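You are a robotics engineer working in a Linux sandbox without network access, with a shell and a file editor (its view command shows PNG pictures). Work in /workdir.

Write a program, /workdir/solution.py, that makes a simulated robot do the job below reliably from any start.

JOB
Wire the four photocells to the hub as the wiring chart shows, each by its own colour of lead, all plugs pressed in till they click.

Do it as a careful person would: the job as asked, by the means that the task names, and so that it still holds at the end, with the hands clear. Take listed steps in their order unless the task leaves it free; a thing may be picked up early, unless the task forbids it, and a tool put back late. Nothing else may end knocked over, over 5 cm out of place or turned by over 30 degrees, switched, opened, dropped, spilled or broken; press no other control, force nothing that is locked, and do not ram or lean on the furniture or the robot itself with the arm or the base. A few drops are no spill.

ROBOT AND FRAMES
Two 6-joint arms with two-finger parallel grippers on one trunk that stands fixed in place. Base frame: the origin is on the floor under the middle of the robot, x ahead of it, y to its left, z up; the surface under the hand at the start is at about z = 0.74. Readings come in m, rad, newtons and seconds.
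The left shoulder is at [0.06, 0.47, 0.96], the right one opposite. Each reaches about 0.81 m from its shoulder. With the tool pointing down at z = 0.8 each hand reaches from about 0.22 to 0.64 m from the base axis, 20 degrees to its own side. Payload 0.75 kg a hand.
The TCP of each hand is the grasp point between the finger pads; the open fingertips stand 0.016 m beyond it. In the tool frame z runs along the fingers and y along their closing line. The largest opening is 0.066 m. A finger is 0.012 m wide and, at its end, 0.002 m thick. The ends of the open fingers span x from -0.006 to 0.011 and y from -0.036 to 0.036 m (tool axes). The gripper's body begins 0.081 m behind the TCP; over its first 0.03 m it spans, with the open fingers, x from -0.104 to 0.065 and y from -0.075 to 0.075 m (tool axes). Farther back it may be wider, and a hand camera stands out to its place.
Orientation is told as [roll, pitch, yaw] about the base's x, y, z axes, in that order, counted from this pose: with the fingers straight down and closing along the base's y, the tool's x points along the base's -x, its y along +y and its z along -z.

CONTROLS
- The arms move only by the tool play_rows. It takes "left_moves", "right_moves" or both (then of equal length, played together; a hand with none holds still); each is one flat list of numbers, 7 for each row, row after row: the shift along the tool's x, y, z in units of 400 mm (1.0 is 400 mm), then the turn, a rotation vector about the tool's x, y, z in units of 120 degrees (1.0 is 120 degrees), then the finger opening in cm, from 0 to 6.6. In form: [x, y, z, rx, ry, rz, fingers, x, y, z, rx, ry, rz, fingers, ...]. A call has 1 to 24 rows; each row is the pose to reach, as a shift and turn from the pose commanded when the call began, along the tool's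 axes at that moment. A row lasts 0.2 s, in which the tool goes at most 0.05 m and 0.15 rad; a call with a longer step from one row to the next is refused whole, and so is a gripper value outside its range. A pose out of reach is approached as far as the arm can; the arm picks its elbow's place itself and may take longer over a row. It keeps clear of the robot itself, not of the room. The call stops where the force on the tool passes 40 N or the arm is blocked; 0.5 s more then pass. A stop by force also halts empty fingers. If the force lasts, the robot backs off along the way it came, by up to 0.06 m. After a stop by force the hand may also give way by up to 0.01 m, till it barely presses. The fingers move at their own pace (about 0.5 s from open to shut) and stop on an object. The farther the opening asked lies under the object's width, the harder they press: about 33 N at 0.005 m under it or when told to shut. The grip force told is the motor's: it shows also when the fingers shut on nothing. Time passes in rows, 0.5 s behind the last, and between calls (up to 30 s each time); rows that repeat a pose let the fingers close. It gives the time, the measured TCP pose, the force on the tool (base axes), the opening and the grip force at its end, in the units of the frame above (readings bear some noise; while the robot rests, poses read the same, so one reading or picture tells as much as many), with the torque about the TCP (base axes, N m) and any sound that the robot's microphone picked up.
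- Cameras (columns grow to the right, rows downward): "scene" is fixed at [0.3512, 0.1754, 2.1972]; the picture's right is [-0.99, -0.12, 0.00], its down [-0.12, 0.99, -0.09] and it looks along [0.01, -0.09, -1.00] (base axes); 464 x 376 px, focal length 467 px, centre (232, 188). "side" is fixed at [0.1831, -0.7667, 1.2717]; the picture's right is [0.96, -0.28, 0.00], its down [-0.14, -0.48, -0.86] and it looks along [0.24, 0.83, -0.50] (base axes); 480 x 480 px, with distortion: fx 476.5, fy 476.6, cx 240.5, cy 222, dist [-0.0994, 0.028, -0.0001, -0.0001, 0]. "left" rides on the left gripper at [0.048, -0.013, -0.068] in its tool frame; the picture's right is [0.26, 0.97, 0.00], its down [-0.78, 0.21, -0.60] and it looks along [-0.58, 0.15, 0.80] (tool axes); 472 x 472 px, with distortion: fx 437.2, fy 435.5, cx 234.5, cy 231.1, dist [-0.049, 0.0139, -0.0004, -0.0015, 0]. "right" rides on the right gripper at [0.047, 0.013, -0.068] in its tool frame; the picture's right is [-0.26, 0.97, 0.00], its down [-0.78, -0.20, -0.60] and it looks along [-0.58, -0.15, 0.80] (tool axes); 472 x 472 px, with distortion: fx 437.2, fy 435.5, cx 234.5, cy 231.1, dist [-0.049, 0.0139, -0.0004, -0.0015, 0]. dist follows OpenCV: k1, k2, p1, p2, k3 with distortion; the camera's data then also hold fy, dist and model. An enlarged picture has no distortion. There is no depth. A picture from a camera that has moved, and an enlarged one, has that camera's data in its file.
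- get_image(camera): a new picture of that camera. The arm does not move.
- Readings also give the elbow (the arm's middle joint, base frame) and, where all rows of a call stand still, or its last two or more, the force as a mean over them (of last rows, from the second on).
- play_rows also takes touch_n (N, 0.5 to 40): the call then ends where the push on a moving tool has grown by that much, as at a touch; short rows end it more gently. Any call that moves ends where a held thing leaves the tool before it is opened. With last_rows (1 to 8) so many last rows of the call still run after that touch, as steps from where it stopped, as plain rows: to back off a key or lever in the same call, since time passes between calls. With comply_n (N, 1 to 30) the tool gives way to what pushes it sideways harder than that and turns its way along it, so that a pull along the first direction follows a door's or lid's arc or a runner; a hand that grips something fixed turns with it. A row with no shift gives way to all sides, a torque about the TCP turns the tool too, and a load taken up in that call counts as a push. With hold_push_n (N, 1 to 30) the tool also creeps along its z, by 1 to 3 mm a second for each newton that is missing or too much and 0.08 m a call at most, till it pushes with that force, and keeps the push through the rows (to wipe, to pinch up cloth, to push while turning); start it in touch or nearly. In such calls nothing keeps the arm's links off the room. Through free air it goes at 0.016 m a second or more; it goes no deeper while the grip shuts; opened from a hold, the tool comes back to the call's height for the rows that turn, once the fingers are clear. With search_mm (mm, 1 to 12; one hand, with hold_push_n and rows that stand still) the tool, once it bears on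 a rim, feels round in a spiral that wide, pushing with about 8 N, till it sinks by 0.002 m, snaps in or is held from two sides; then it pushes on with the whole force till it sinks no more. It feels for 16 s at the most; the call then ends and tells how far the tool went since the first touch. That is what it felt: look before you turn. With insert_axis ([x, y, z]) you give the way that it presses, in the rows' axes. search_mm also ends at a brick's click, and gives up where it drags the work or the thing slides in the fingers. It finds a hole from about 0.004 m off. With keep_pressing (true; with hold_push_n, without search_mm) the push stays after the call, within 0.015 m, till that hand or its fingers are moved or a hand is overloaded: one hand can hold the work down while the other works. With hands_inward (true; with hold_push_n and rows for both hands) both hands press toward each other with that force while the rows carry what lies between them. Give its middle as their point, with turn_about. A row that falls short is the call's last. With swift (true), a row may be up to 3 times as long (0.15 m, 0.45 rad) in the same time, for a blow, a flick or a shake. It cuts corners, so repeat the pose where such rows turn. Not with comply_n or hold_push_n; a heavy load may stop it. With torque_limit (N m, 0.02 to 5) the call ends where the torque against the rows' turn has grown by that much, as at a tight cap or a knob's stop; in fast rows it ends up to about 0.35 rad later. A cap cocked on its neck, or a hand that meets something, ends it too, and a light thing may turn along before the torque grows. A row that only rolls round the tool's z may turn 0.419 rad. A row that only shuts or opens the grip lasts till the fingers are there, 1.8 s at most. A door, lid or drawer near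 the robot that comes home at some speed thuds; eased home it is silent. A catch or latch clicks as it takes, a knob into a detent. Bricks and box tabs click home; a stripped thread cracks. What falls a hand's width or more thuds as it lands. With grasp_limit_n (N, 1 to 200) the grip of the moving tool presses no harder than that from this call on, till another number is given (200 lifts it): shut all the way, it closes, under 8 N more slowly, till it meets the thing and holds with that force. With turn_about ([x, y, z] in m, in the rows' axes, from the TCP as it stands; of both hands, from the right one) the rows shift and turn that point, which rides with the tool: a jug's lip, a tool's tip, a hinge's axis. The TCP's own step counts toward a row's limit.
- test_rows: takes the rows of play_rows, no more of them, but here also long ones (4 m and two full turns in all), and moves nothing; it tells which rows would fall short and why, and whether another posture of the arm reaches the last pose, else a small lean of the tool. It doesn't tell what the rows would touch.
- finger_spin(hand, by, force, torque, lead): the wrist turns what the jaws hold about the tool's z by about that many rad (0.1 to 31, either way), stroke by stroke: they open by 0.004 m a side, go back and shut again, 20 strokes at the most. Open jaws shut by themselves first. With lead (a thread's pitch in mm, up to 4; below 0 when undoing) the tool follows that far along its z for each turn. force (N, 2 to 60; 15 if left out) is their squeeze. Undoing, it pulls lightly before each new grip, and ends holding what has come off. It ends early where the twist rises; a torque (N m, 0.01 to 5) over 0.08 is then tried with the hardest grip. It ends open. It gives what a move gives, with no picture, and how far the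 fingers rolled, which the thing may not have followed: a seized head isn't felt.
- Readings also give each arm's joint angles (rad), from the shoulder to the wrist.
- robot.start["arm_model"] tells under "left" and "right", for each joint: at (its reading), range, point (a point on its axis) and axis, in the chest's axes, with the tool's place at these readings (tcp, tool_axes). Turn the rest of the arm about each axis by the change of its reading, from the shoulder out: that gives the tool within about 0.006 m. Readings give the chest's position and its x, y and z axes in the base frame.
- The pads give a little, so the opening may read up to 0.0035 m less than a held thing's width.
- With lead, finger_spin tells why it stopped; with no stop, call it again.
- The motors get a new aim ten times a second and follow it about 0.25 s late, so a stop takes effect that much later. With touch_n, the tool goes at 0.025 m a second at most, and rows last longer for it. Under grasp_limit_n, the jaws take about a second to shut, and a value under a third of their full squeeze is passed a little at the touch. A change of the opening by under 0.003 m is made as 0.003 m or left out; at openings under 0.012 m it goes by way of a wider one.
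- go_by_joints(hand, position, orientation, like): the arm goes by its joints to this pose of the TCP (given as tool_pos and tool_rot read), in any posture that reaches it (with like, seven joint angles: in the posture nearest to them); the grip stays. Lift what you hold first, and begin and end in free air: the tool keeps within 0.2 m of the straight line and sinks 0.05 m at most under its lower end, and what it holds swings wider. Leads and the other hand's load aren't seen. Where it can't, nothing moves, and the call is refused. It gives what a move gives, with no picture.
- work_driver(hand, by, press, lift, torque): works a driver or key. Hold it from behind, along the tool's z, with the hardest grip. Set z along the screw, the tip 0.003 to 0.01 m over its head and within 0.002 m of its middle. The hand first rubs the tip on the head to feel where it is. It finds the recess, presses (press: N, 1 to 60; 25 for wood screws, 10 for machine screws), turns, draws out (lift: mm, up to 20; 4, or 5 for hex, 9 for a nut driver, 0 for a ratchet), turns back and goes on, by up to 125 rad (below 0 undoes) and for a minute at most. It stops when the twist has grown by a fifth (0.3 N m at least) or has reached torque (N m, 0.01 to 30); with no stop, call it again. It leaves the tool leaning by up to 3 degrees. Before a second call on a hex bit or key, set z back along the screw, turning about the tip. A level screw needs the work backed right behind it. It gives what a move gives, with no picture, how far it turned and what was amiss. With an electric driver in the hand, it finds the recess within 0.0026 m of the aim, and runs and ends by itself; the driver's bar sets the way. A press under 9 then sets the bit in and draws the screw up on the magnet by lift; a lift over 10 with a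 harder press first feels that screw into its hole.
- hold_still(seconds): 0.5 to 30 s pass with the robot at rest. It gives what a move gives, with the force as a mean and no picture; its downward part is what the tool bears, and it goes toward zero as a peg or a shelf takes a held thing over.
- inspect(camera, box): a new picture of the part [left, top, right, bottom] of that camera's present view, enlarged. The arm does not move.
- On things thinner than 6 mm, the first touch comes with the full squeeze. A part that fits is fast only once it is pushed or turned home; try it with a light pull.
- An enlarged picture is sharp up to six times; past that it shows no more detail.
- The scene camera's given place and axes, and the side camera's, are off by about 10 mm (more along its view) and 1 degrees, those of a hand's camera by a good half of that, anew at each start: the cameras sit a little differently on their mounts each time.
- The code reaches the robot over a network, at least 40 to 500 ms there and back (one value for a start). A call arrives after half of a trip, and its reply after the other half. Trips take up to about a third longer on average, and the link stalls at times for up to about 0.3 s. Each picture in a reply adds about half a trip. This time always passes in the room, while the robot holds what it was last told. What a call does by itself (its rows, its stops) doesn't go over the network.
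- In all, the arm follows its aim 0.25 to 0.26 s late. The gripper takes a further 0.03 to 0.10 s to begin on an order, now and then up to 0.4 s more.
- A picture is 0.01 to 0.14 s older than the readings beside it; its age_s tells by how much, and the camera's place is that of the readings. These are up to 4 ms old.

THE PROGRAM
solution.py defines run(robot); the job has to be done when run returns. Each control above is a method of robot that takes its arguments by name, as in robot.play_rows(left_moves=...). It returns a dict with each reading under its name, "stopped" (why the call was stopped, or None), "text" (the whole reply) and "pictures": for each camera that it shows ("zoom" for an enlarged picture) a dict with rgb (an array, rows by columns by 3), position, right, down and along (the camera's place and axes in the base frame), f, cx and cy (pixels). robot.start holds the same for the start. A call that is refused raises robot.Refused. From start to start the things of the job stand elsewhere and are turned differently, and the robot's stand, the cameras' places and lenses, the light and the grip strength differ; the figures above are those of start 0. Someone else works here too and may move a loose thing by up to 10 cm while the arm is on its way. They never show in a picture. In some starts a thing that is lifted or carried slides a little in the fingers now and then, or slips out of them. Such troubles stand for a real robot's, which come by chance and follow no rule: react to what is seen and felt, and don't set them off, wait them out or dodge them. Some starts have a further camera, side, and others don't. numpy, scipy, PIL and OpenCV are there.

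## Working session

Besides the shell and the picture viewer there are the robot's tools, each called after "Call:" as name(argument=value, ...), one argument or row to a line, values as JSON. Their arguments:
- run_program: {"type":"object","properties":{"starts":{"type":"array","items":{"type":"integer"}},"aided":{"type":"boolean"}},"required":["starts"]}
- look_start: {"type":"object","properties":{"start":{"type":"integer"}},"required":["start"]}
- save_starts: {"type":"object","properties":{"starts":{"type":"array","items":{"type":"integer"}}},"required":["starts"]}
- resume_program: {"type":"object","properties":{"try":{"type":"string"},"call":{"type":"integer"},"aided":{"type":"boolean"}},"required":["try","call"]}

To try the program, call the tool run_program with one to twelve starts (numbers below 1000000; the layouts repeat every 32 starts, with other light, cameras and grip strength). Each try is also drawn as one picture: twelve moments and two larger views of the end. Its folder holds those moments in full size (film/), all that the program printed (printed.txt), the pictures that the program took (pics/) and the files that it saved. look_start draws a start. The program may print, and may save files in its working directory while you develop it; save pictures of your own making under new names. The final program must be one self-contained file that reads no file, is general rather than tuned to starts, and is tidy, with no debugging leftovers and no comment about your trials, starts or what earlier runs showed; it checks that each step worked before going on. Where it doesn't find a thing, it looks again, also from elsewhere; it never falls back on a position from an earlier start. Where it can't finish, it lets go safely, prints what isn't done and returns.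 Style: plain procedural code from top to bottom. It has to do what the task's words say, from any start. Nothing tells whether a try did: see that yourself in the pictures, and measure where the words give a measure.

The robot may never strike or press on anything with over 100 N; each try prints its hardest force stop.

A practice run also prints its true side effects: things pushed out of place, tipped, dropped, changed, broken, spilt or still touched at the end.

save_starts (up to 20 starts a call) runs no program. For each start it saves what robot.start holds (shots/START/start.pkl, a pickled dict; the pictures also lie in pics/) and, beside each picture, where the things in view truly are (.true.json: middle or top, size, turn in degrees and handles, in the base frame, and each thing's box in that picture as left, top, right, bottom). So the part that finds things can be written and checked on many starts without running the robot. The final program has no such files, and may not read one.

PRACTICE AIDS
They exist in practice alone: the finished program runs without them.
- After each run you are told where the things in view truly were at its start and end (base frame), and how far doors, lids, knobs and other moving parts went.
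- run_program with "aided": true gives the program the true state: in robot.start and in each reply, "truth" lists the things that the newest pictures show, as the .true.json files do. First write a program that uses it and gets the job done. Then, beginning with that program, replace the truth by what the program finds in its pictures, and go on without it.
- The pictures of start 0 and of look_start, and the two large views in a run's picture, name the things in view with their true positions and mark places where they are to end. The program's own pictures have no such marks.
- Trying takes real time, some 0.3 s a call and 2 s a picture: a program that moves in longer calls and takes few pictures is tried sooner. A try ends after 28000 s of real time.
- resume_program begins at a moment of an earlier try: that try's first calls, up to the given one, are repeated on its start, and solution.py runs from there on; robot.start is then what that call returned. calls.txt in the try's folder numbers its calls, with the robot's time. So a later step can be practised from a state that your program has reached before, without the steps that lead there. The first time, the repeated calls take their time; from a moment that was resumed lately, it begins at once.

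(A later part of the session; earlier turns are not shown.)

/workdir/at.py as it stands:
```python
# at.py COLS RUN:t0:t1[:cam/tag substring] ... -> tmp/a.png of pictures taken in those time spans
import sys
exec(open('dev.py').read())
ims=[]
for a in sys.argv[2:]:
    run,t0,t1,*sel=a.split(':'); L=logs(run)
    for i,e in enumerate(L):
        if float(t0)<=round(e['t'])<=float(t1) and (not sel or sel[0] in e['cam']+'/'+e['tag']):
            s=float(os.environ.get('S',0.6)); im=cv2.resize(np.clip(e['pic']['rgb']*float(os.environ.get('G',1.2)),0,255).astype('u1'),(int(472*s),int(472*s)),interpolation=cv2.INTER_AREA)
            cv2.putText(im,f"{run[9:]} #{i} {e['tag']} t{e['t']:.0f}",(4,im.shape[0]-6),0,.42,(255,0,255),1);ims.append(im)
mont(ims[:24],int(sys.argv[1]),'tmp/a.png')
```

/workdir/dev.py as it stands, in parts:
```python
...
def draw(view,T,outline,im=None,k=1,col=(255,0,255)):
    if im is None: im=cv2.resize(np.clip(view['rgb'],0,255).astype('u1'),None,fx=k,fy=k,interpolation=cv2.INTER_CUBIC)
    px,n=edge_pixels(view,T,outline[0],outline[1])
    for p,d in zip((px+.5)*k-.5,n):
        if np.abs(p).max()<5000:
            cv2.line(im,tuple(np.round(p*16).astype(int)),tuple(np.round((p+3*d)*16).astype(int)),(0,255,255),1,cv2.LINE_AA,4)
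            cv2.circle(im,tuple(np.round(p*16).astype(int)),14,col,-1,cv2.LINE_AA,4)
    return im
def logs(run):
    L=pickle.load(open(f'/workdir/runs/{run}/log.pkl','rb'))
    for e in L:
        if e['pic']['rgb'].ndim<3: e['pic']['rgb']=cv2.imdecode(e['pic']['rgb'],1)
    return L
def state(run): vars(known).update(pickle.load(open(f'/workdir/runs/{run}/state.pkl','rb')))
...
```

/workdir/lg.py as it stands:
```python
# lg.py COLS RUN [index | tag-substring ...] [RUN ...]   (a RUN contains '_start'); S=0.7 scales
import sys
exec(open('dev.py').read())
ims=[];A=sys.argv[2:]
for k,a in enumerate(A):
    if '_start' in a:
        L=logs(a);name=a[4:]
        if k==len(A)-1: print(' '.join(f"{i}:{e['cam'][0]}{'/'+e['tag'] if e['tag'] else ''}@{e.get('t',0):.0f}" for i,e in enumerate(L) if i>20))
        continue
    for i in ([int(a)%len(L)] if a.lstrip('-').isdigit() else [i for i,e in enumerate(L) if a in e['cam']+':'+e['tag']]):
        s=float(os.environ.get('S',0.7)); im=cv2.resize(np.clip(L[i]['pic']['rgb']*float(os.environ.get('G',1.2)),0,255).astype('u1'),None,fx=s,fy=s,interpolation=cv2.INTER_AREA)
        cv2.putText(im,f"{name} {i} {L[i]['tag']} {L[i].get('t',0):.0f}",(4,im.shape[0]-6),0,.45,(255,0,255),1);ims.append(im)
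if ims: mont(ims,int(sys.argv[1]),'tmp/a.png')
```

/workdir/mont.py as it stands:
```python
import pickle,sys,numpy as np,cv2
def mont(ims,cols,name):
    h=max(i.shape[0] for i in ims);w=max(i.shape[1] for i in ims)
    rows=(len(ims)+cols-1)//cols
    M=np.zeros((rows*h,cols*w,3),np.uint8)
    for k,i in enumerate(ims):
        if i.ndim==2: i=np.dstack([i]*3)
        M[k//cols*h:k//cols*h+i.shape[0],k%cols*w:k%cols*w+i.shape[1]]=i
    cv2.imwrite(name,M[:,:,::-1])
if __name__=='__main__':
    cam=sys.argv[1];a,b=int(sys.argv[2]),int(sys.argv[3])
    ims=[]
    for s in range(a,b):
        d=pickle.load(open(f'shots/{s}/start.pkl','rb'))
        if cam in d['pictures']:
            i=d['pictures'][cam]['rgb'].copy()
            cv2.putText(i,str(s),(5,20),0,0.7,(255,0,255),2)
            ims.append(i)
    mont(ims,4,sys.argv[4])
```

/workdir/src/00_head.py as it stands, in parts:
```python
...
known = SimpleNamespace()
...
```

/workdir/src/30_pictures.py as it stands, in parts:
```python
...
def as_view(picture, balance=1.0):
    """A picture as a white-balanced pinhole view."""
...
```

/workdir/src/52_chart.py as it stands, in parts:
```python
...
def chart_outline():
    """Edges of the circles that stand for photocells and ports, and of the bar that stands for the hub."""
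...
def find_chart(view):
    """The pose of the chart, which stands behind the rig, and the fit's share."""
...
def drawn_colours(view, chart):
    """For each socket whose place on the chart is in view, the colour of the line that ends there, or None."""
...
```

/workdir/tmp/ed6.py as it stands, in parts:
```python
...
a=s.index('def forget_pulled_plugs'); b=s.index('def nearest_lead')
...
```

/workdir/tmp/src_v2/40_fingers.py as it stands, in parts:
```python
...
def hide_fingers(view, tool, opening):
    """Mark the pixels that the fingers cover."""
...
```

View /workdir/tmp/a.png

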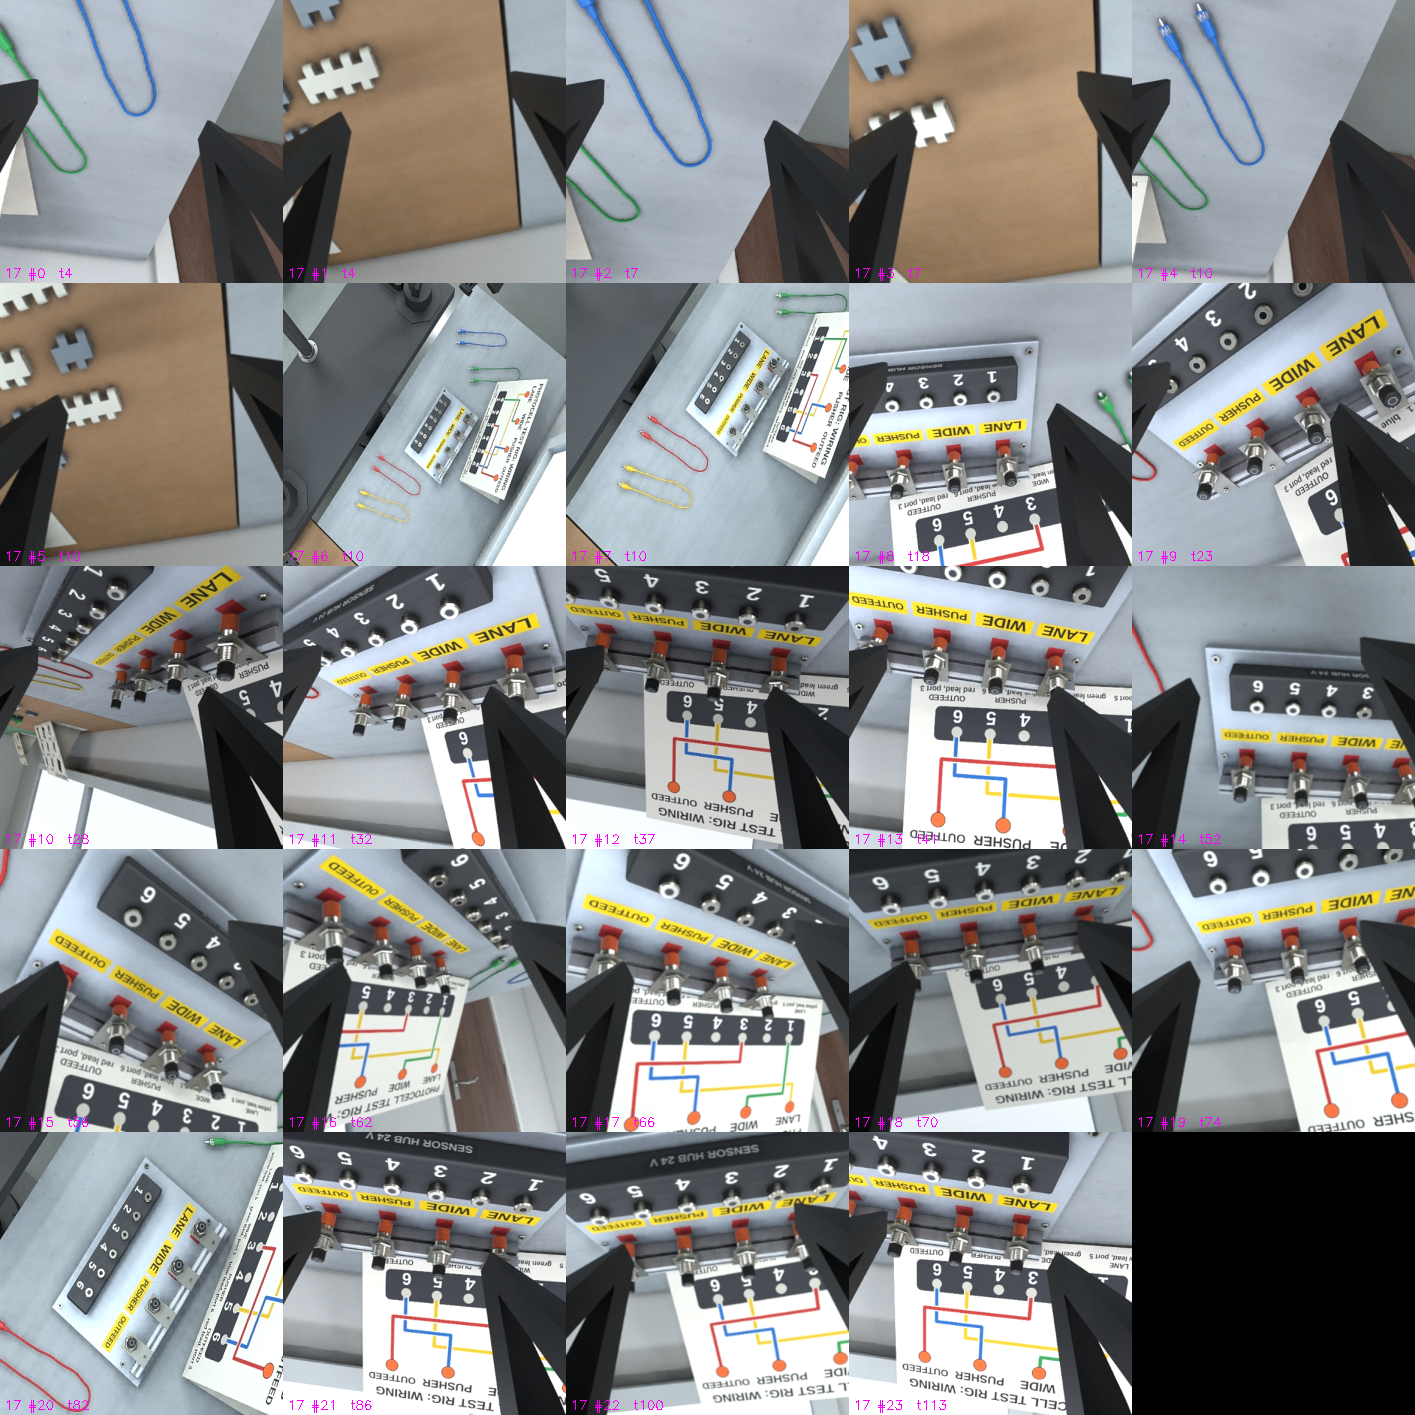

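```bash
cd /workdir && cat > tmp/c17.py <<'E'
exec(open('dev.py').read())
state('029_start17'); L=logs('029_start17'); ims=[]
print(known.chart)
for i in list(range(21,len(L)))+[16,17,20,6,7]:
    e=L[i]; h=e['cam']
    if h=='scene':
        v=as_view(e['pic'],known.balance[h]); v['pose']=known.scene_error@v['pose']
    else:
        v=as_view(e['pic'],known.balance[h]); v['pose']=e['tool'][h]@known.mount[h]; hide_fingers(v,e['tool'][h],e['width'][h])
    T,s=find_chart(v); print(i,h,e['tool'].get(h,np.eye(4))[:3,3],T[:3,3],round(s,2),drawn_colours(v,T))
    im=draw(v,T,chart_outline()); ims.append(cv2.resize(im,(330,330)))
mont(ims,5,'tmp/a.png')
E
python tmp/c17.py
```

```text
[[ 0.509  -0.1881 -0.8399  0.5784]
 [ 0.0964  0.9821 -0.1616  0.2548]
 [ 0.8553  0.0013  0.5181  0.7412]
 [ 0.      0.      0.      1.    ]]
21 left [0.2896 0.1432 0.8896] [0.5793 0.2568 0.7415] 0.91 {'PUSHER': 'blue', 'OUTFEED': 'red', 'port 4': None, 'port 5': 'yellow', 'port 6': 'blue'}
22 right [0.2859 0.1283 0.8744] [0.5764 0.2552 0.7406] 0.89 {'WIDE': 'green', 'PUSHER': 'blue', 'OUTFEED': 'red', 'port 3': 'red', 'port 4': None, 'port 5': 'yellow', 'port 6': 'blue'}
23 left [0.2957 0.2064 0.8941] [0.5793 0.2567 0.7428] 0.91 {'WIDE': 'green', 'PUSHER': 'blue', 'OUTFEED': 'red', 'port 3': 'red', 'port 4': None, 'port 5': 'yellow', 'port 6': 'blue'}
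24 right [0.2886 0.1303 0.8752] [0.5769 0.2532 0.7396] 0.9 {'WIDE': 'green', 'PUSHER': 'blue', 'OUTFEED': 'red', 'port 3': 'red', 'port 4': None, 'port 5': 'yellow', 'port 6': 'blue'}
25 left [0.2959 0.1902 0.8949] [0.5782 0.2553 0.7423] 0.91 {'WIDE': 'green', 'PUSHER': 'blue', 'OUTFEED': 'red', 'port 3': 'red', 'port 4': None, 'port 5': 'yellow', 'port 6': 'blue'}
26 right [0.2866 0.1275 0.8774] [0.5782 0.2538 0.7417] 0.9 {'WIDE': 'green', 'PUSHER': 'blue', 'OUTFEED': 'red', 'port 3': 'red', 'port 4': None, 'port 5': 'yellow', 'port 6': 'blue'}
27 left [0.2897 0.2075 0.8978] [0.5786 0.255  0.7423] 0.92 {'WIDE': 'green', 'PUSHER': 'blue', 'OUTFEED': 'red', 'port 3': 'red', 'port 4': None, 'port 5': 'yellow', 'port 6': 'blue'}
28 right [0.2838 0.1326 0.8741] [0.578  0.2546 0.7409] 0.89 {'WIDE': 'green', 'PUSHER': 'blue', 'OUTFEED': 'red', 'port 3': 'red', 'port 4': None, 'port 5': 'yellow', 'port 6': 'blue'}
29 left [0.2943 0.1249 0.8927] [0.5796 0.257  0.7416] 0.92 {'PUSHER': 'blue', 'OUTFEED': 'red', 'port 4': None, 'port 5': 'yellow', 'port 6': 'blue'}
30 right [0.2956 0.1095 0.8863] [0.5784 0.2548 0.7412] 0.93 {'PUSHER': 'blue', 'OUTFEED': 'red', 'port 4': None, 'port 5': 'yellow', 'port 6': 'blue'}
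16 right [ 0.3698 -0.0524  0.8981] [0.5806 0.2674 0.742 ] 0.95 {'LANE': 'yellow', 'WIDE': 'green', 'PUSHER': 'blue', 'port 1': None, 'port 2': None, 'port 3': 'red', 'port 4': None, 'port 5': 'yellow'}
17 right [0.3323 0.0224 0.8989] [0.5792 0.2625 0.7424] 0.94 {'LANE': 'yellow', 'WIDE': 'green', 'PUSHER': 'blue', 'OUTFEED': 'red', 'port 1': 'green', 'port 2': None, 'port 3': 'red', 'port 4': None, 'port 5': 'yellow', 'port 6': 'blue'}
20 scene [0. 0. 0.] [0.5755 0.2568 0.7294] 0.95 {'OUTFEED': 'red', 'port 3': 'red', 'port 4': None, 'port 5': 'yellow', 'port 6': 'blue'}
6 scene [0. 0. 0.] [0.5757 0.2577 0.7272] 0.99 {'LANE': None, 'WIDE': None, 'PUSHER': 'blue', 'OUTFEED': 'red', 'port 1': 'green', 'port 2': None, 'port 3': 'red', 'port 4': None, 'port 5': 'yellow', 'port 6': 'blue'}
7 scene [0. 0. 0.] [0.5756 0.2579 0.7268] 0.99 {'WIDE': 'green', 'PUSHER': 'blue', 'OUTFEED': 'red', 'port 1': 'green', 'port 2': None, 'port 3': 'red', 'port 4': None, 'port 5': 'yellow', 'port 6': 'blue'}
```

View /workdir/tmp/a.png

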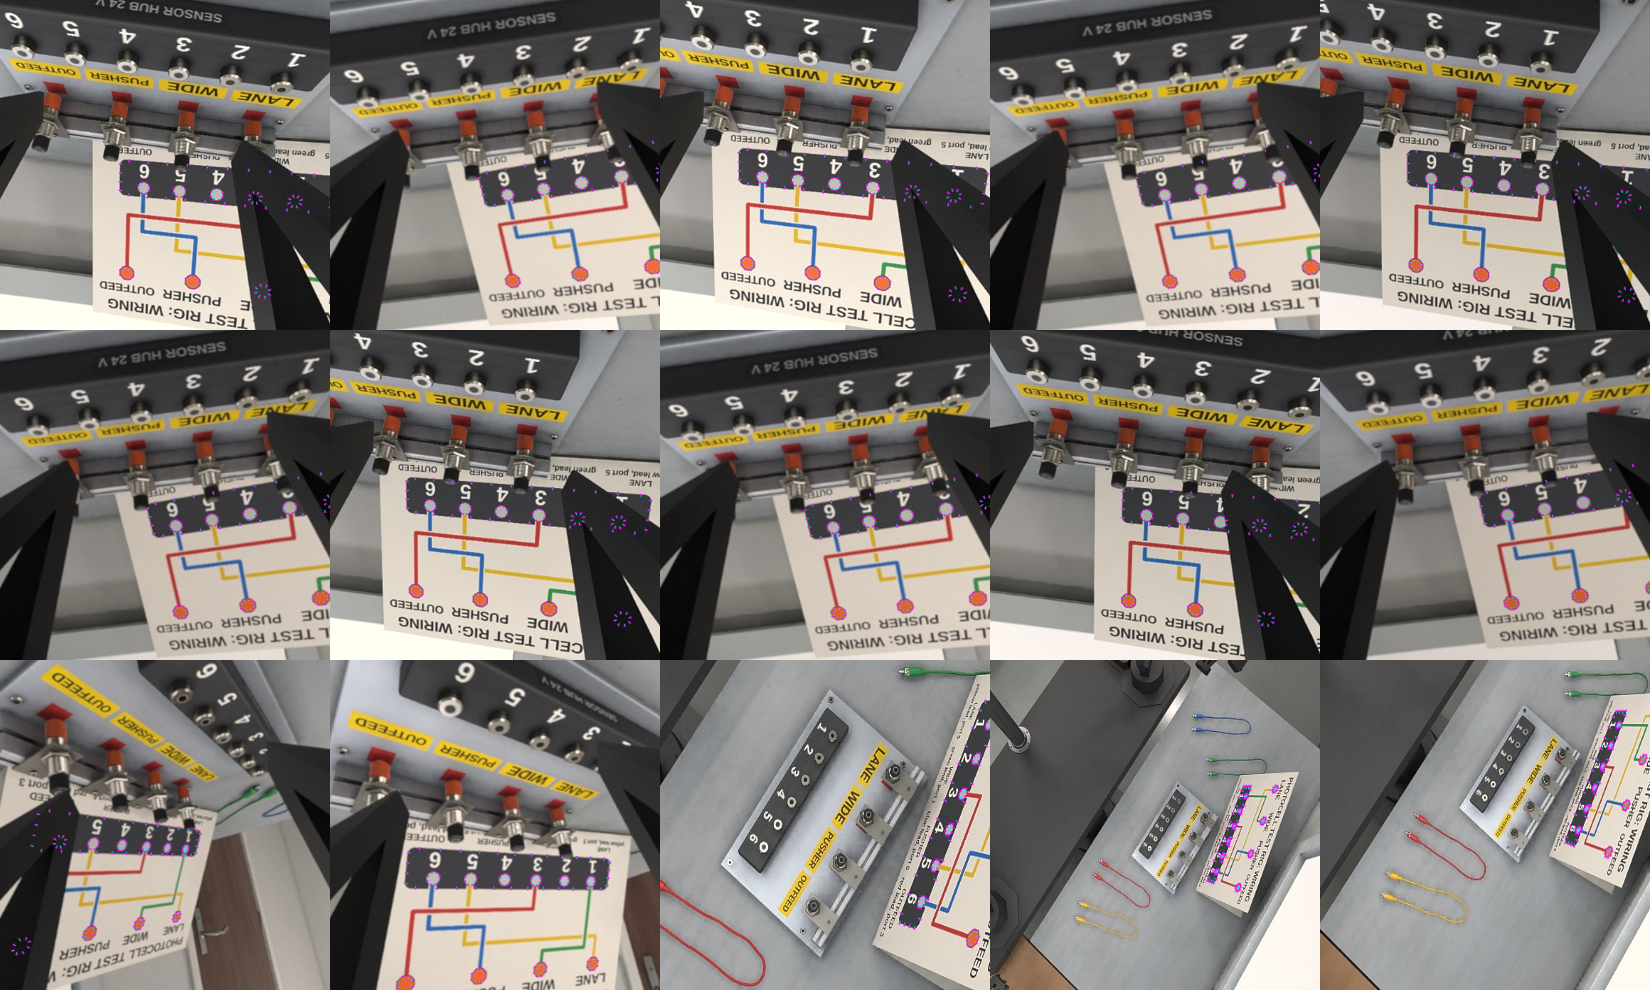

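```bash
cd /workdir
awk '$1>=690 && $1<=1100' runs/029_start12/trace.txt | grep -v -E "press|hanging|tip error|pick error" | cut -c1-190; python at.py 6 029_start12:760:930
```

```text
706 HEARD snap STOP None
708 CLICK port 5 [0. 0.] 0
713 grip left None 23.7 0.1
713 grip right None 65.8 0.0
725 STEP blue ['right'] {'left': None, 'right': None} ['PUSHER', 'port 6']
725 pick left neck [0.3851 0.3671 0.7425] [-0.8995 -0.4369 -0.    ] 2.0
735 pick left neck [0.3865 0.3692 0.7425] [-0.9013 -0.4333 -0.    ] 2.0
743 grip left neck 2.1 33.1
745 grip left neck 1.8 33.2
745 STEP blue ['right'] {'left': 'neck', 'right': None} ['PUSHER', 'port 6']
766 grip left neck 1.8 33.1
769 grip left neck 1.8 32.8
771 grip left neck 1.8 32.8
774 grip left neck 1.8 33.3
778 grip left neck 1.8 33.4
780 grip left neck 1.8 33.2
783 grip left neck 1.8 33.6
787 grip left neck 1.8 33.5
790 grip left neck 1.8 33.1
790 drop neck [-0.0119  0.0385  0.377 ]
792 gap 0.202
794 grip right plug 11.7 33.0
794 STEP blue ['right'] {'left': 'neck', 'right': 'plug'} ['PUSHER', 'port 6']
794 held [ 5.8211 -0.17   14.4976] [ 0.7867 -0.0009  0.6173] tip moved [-0.2543 -0.1921  1.5726] 0.831
794 hold 0.006 0.854
794 plug in right PUSHER 5.0 0.854
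802 grip right plug 11.7 33.4
802 held [ 6.0211 -0.1207 13.9722] [ 0.7806 -0.001   0.625 ] tip moved [ 0.0482  0.0461 -0.3338] 0.914
828 HEARD snap STOP None
830 CLICK PUSHER [0. 0.] 0
833 STEP blue ['right'] {'left': 'neck', 'right': None} ['port 6']
836 HEARD None STOP stopped in row 4 (right hand): the force on the tool passed its limit at 41 N (the readings are from after the stop); the commanded pose is now the measured one
836 TROUBLE stopped in row 4 (right hand): the force on the tool passed its limit at 41 N (the readings are from after the stop); the commanded pose is now the measured one
838 grip left neck 1.8 32.6
838 grip right None 65.8 0.1
841 HEARD None STOP stopped in row 4 (right hand): the force on the tool passed its limit at 40 N (the readings are from after the stop); the commanded pose is now the measured one
843 grip left neck 1.8 32.5
843 grip right None 29.9 0.1
846 HEARD None STOP stopped in row 4 (right hand): the force on the tool passed its limit at 41 N (the readings are from after the stop); the commanded pose is now the measured one
854 HEARD thud STOP None
856 HEARD None STOP stopped in row 3 (right hand): the force on the tool passed its limit at 46 N (the readings are from after the stop); the commanded pose is now the measured one
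856 PULLED OUTFEED
856 STEP blue ['right'] {'left': None, 'right': None} ['port 6']
881 pick left neck [0.4936 0.1529 0.7425] [ 0.2353 -0.9719  0.    ] 1.6
888 pick left neck [0.4936 0.1463 0.7425] [ 0.1385 -0.9904  0.    ] 1.6
898 grip left neck 2.9 33.4
900 grip left neck 2.9 32.9
900 STEP blue ['right'] {'left': 'neck', 'right': None} ['port 6']
903 HEARD None STOP stopped in row 2 (right hand): the force on the tool passed its limit at 44 N (the readings are from after the stop); the commanded pose is now the measured one
903 TROUBLE stopped in row 2 (right hand): the force on the tool passed its limit at 44 N (the readings are from after the stop); the commanded pose is now the measured one
905 grip left neck 2.9 32.8
905 grip right None 65.8 0.0
908 HEARD None STOP stopped in row 4 (right hand): the force on the tool passed its limit at 56 N (the readings are from after the stop); the commanded pose is now the measured one
909 grip left neck 2.9 33.0
909 grip right None 29.9 0.0
912 HEARD None STOP stopped in row 4 (right hand): the force on the tool passed its limit at 58 N (the readings are from after the stop); the commanded pose is now the measured one
924 HEARD pop STOP None
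927 HEARD thud STOP None
927 PULLED port 5
927 STEP red ['right'] {'left': None, 'right': None} ['OUTFEED']
982 grip left plug 12.2 33.1
1015 HEARD pop STOP None
1018 STEP red ['right'] {'left': 'plug', 'right': None} ['OUTFEED', 'port 3']
1024 HEARD None STOP stopped in row 17 (left hand): the force on the tool passed its limit at 40 N (the readings are from after the stop); the commanded pose is now the measured one
1024 TROUBLE stopped in row 17 (left hand): the force on the tool passed its limit at 40 N (the readings are from after the stop); the commanded pose is now the measured one
1027 grip left plug 11.7 32.9
1027 grip right None 65.8 0.1
1027 STEP red ['right'] {'left': 'plug', 'right': None} ['OUTFEED', 'port 3']
1036 HEARD None STOP stopped in row 3 (left hand): the force on the tool passed its limit at 40 N (the readings are from after the stop); the commanded pose is now the measured one
1036 TROUBLE stopped in row 3 (left hand): the force on the tool passed its limit at 40 N (the readings are from after the stop); the commanded pose is now the measured one
1039 grip left plug 11.7 33.0
1039 grip right None 65.8 0.1
1047 STEP red ['right'] {'left': 'plug', 'right': None} ['OUTFEED', 'port 3']
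1057 HEARD None STOP stopped in row 4 (left hand): the force on the tool passed its limit at 40 N (the readings are from after the stop); the commanded pose is now the measured one
1057 TROUBLE stopped in row 4 (left hand): the force on the tool passed its limit at 40 N (the readings are from after the stop); the commanded pose is now the measured one
1059 grip left plug 11.7 32.5
1059 grip right None 65.8 0.0
1071 HEARD None STOP stopped in row 11 (left hand): the force on the tool passed its limit at 40 N (the readings are from after the stop); the commanded pose is now the measured one
1072 HEARD thud STOP None
1080 STEP yellow ['left', 'right'] {'left': None, 'right': None} ['port 5']
```

View /workdir/tmp/a.png

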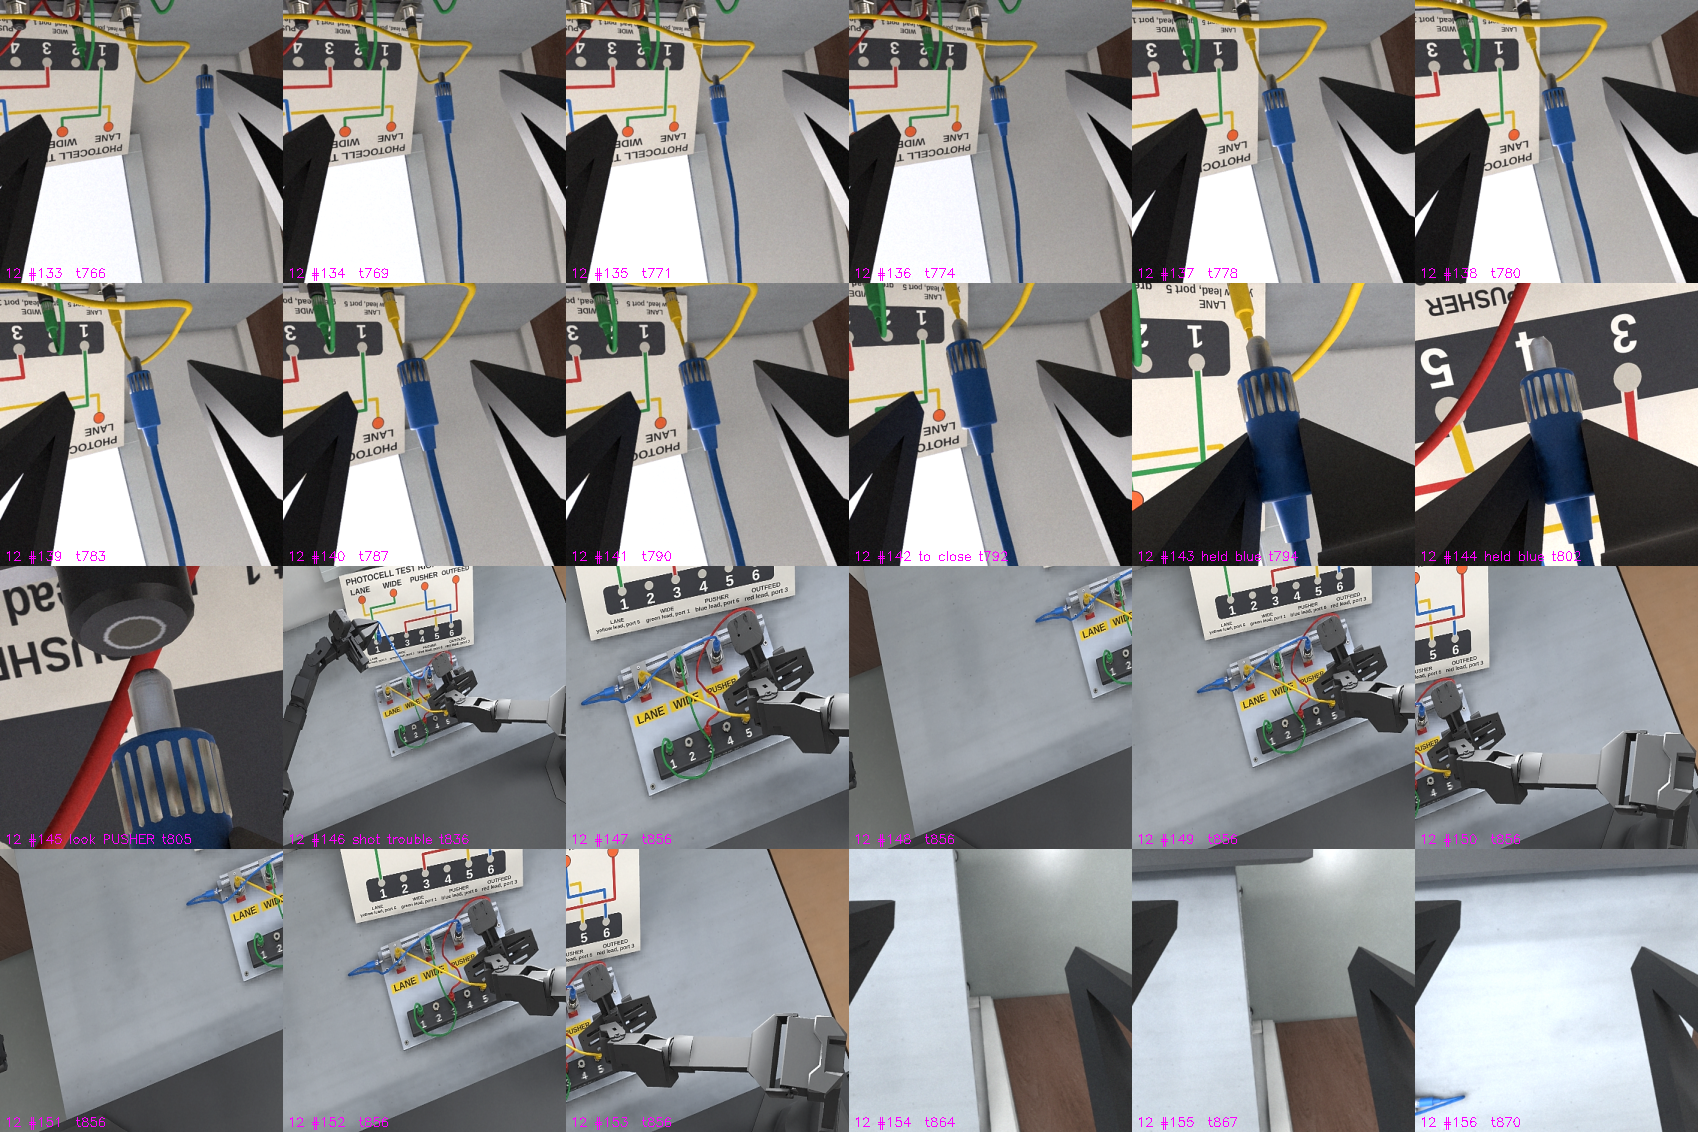

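```bash
cd /workdir && S=1.6 python lg.py 2 029_start12 146 147; awk '$2>=825 && $2<=860' runs/029_start12/calls.txt | cut -c1-200; ls runs/029_start12 runs/029_start12/film | head -40
```

```text
481 827.7 s play_rows
482 829.7 s play_rows
483 831.0 s play_rows
484 832.8 s play_rows
485 834.4 s play_rows
486 836.0 s play_rows
487 836.5 s inspect
488 838.2 s hold_still
489 839.5 s play_rows
490 841.2 s play_rows
491 842.7 s hold_still
492 843.8 s play_rows
493 845.6 s play_rows
494 846.9 s play_rows
495 848.7 s play_rows
496 854.4 s play_rows
497 856.0 s play_rows
498 856.4 s inspect
499 857.1 s inspect
500 857.8 s inspect
501 858.5 s inspect
runs/029_start12:
calls.txt
film
film.png
log.pkl
pics
printed.txt
solution.py
state.pkl
state0.pkl
steps.pkl
trace.txt

runs/029_start12/film:
00_0s.png
01_43s.png
02_113s.png
03_184s.png
04_296s.png
05_562s.png
06_700s.png
07_960s.png
08_1188s.png
09_1466s.png
10_2001s.png
11_2147s.png
```

View /workdir/tmp/a.png

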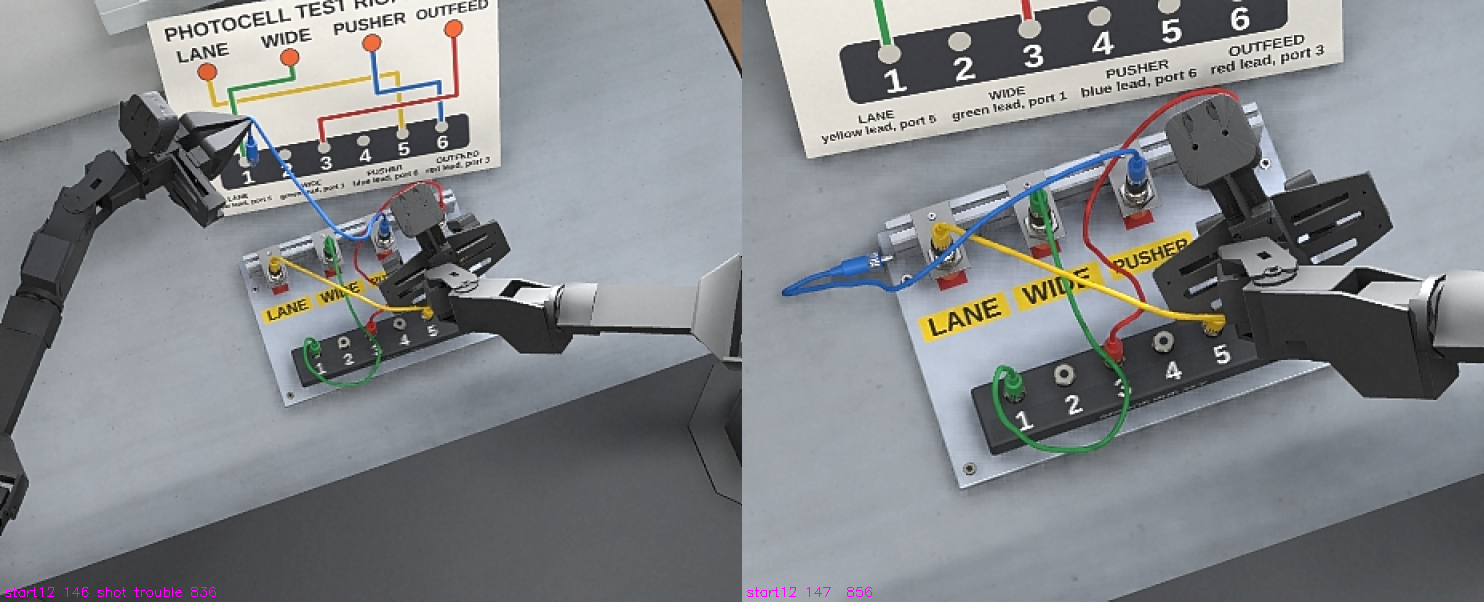

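```bash
cd /workdir && awk '$1>=120 && $1<=400' runs/029_start19/trace.txt | grep -v -E "hanging|pick error" | cut -c1-170 | awk '!/grip/ || !s[$3$4$5]++'; python at.py 6 029_start19:140:175 029_start19:270:290:shot 029_start19:320:365
```

```text
121 grip left plug 11.6 32.6
123 STEP green ['left', 'right'] {'left': 'plug', 'right': None} ['WIDE', 'port 1']
162 drop plug [-0.0373  0.0071  0.3585]
167 gap 0.211
169 grip right neck 0.0 23.0
169 TROUBLE the right hand has lost the lead
172 grip right None 0.0 23.7
182 STEP green ['left', 'right'] {'left': 'plug', 'right': None} ['WIDE', 'port 1']
211 drop plug [-0.042   0.0038  0.3573]
217 gap 0.213
220 grip right neck 2.3 33.2
220 STEP green ['left', 'right'] {'left': 'plug', 'right': 'neck'} ['WIDE', 'port 1']
232 held [ 3.4252 -0.0527 12.5088] [0.8625 0.0098 0.5059] tip moved [-0.7795  0.1912  1.2784] 0.867
232 hold 0.006 0.58
232 plug in left WIDE -20.0 0.58
244 held [ 3.608   0.0769 12.5361] [0.8649 0.0059 0.5019] tip moved [ 0.2424  0.0337 -0.0733] 0.834
249 tip error [0.476  0.3313 4.4   ]
251 tip error [ 1.9799 -1.1367  6.0884] [-0.4, -1.1, 3.1]
253 tip error [ 0.1957  0.0186 -3.1109] [0.9, 0.7, 4.6]
256   press 4 [-0.3  0.1 -2.4] [4.9, -3.9, 3.5] None
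259   press 8 [-0.3  0.1 -4.2] [4.2, -2.9, 10.0] None
262 HEARD snap STOP None
262   press 11 [-1.4  0.4 -6.7] [5.9, -4.3, 9.2] snap
264 CLICK WIDE [0. 0.] 0
268 STEP green ['left', 'right'] {'left': None, 'right': 'neck'} ['port 1']
286 TROUBLE no green plug hangs in view
289 grip left None 66.0 0.0
289 grip right cord 2.3 33.3
296 STEP green ['left', 'right'] {'left': None, 'right': 'cord'} ['port 1']
316 STEP green ['left', 'right'] {'left': None, 'right': None} ['port 1']
316 pick right plug [ 0.4017 -0.1497  0.7463] [ 0.342  -0.9397  0.    ] 1.119
327 pick right plug [ 0.4033 -0.15    0.7463] [ 0.342  -0.9397  0.    ] 1.147
337 grip right plug 11.6 33.3
339 STEP green ['left', 'right'] {'left': None, 'right': 'plug'} ['port 1']
339 plug in right port 1 85.0 0.092
347 HEARD None STOP stopped in row 2 (right hand): the force on the tool passed its limit at 40 N (the readings are from after the stop); the commanded pose is now the me
347 TROUBLE stopped in row 2 (right hand): the force on the tool passed its limit at 40 N (the readings are from after the stop); the commanded pose is now the measured o
368 STEP red ['left', 'right'] {'left': None, 'right': None} ['OUTFEED', 'port 3']
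368 pick right neck [ 0.3214 -0.2353  0.7425] [-0.8084  0.5886 -0.    ] 2.0
382 pick right neck [ 0.322  -0.2375  0.7425] [-0.824   0.5667 -0.    ] 2.0
390 grip right neck 2.0 33.0
392 grip right neck 1.7 32.8
392 STEP red ['left', 'right'] {'left': None, 'right': 'neck'} ['OUTFEED', 'port 3']
```

View /workdir/tmp/a.png

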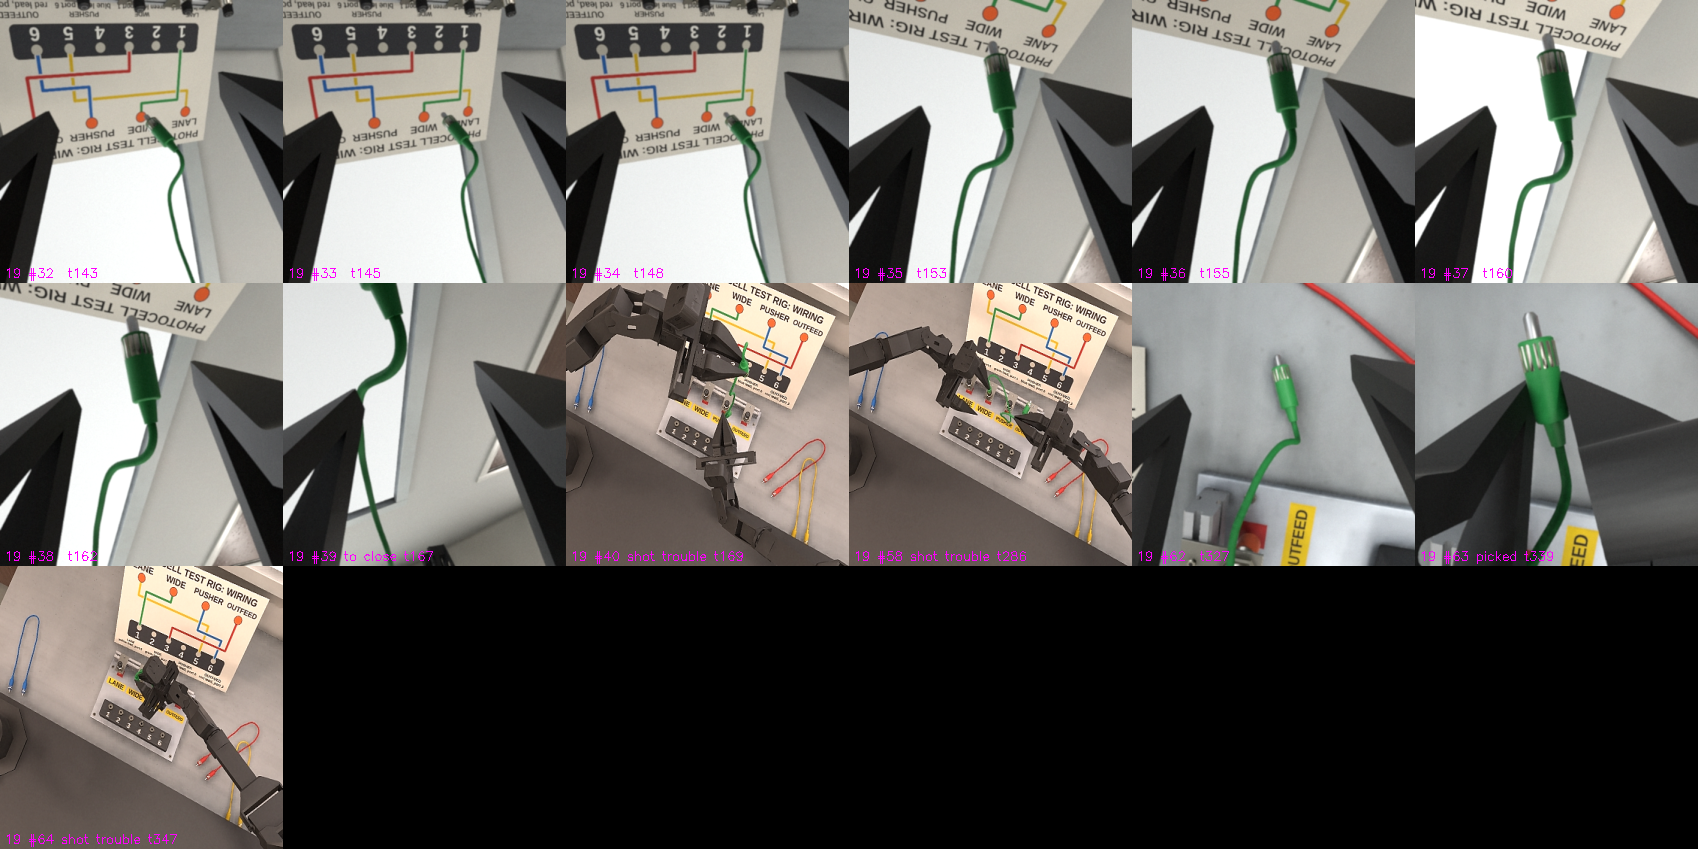

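```bash
cd /workdir && awk '$1>=320 && $1<=560' runs/029_start18/trace.txt | grep -v -E "hanging|pick error|grip" | cut -c1-150 | head -70; python at.py 6 029_start18:320:530
```

```text
321 drop neck [ 0.0013 -0.0376  0.3723]
324 gap 0.199
325 STEP red ['right', 'left'] {'left': 'plug', 'right': 'neck'} ['OUTFEED', 'port 3']
325 held [ 5.6845  0.1632 13.7057] [ 0.7649 -0.0053  0.6441] tip moved [-1.1166  0.0295  2.0276] 0.877
325 hold 0.007 0.499
325 plug in left OUTFEED -40.0 0.499
333 held [ 6.1324  0.0857 13.1863] [ 0.7814 -0.0059  0.624 ] tip moved [ 0.859  -0.0919 -1.0209] 0.986
338 tip error [1.9396 1.19   4.631 ]
340 tip error [ 0.1056 -2.3578  6.1321] [2.4, -4.6, 0.7]
342 tip error [ 0.2767  0.5667 -0.4298] [1.4, -0.2, 2.8]
345   press 4 [-0.9 -0.6 -1.3] [0.8, 0.9, 5.0] None
348   press 8 [-2.2 -0.  -3.6] [0.0, 2.8, 9.3] None
351   press 11 [-2.4  0.4 -4.9] [6.1, -12.3, 12.0] None
354   press 14 [-3.6  0.9 -5.3] [-1.8, 2.7, 14.8] None
357   press 17 [-4.   1.2 -5.6] [1.4, -2.0, 19.7] None
360   press 20 [-4.4  1.8 -6.1] [0.2, -3.9, 22.0] None
363   press 20 [-4.5  2.1 -6.2] [-1.3, 5.1, 22.4] None
364 held [ 5.4476  0.0175 12.8962] [ 0.6706 -0.0001  0.7418] tip moved [-3.453   0.0779  2.6534] 0.95
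364 no click [-1.081  -0.0851 -5.343 ]
378 held [ 5.3716  0.2141 13.4833] [0.7192 0.0153 0.6946] tip moved [ 1.1381  0.5818 -0.5917] 0.877
437 held [ 4.6817  0.0861 13.4047] [ 0.5472 -0.0042  0.837 ] tip moved [-4.9888 -0.615   3.4798] 0.863
443 TROUBLE the left hand does not get to its place
444 STEP red ['right', 'left'] {'left': 'plug', 'right': 'neck'} ['OUTFEED', 'port 3']
444 held [ 4.8766  0.0541 13.0312] [ 0.5484 -0.0014  0.8362] tip moved [ 0.2231  0.0368 -0.3918] 0.882
444 hold 0.007 -1.016
448 STEP red ['right', 'left'] {'left': None, 'right': 'neck'} ['OUTFEED', 'port 3']
475 drop neck [-0.0016 -0.02    0.3889]
479 gap 0.208
480 STEP red ['right', 'left'] {'left': 'plug', 'right': 'neck'} ['OUTFEED', 'port 3']
480 held [ 5.5632  0.2182 11.9203] [0.7715 0.0012 0.6362] tip moved [-0.7643  0.2479  1.9754] 0.954
480 hold 0.008 0.492
480 plug in left OUTFEED -40.0 0.492
488 held [ 6.14    0.0409 11.3959] [ 0.8053 -0.0058  0.5929] tip moved [ 1.4199 -0.3526 -1.6068] 0.829
494 tip error [0.3357 0.3907 6.0054]
495 tip error [-0.8112 -1.0024 -0.0133] [-7.3, 12.8, 2.4]
496 tip error [ 0.462  -0.6923 -1.7471] [-1.9, -4.2, 5.7]
499   press 4 [-0.3 -0.1 -1.6] [1.6, -4.3, 6.2] None
502   press 8 [-1.7  0.8 -3.8] [-0.6, 0.7, 10.8] None
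505   press 11 [-2.5  1.5 -4.5] [-0.6, 1.2, 13.2] None
508   press 14 [-2.6  1.5 -4.6] [2.5, -4.9, 14.4] None
511   press 17 [-2.4  1.4 -5.2] [5.2, -10.0, 18.5] None
514   press 20 [-2.4  1.7 -5.5] [3.2, -9.0, 20.6] None
517   press 20 [-2.7  1.8 -5.6] [2.6, -4.9, 19.9] None
519 held [ 5.7333  0.0646 10.7135] [ 0.7536 -0.0104  0.6572] tip moved [-1.697  -0.0907  0.9253] 0.862
519 no click [-1.0111 -0.0536 -6.2093]
536 held [ 5.259   0.0759 11.3774] [ 0.8233 -0.0016  0.5675] tip moved [ 1.2682  0.2304 -1.5777] 0.89
```

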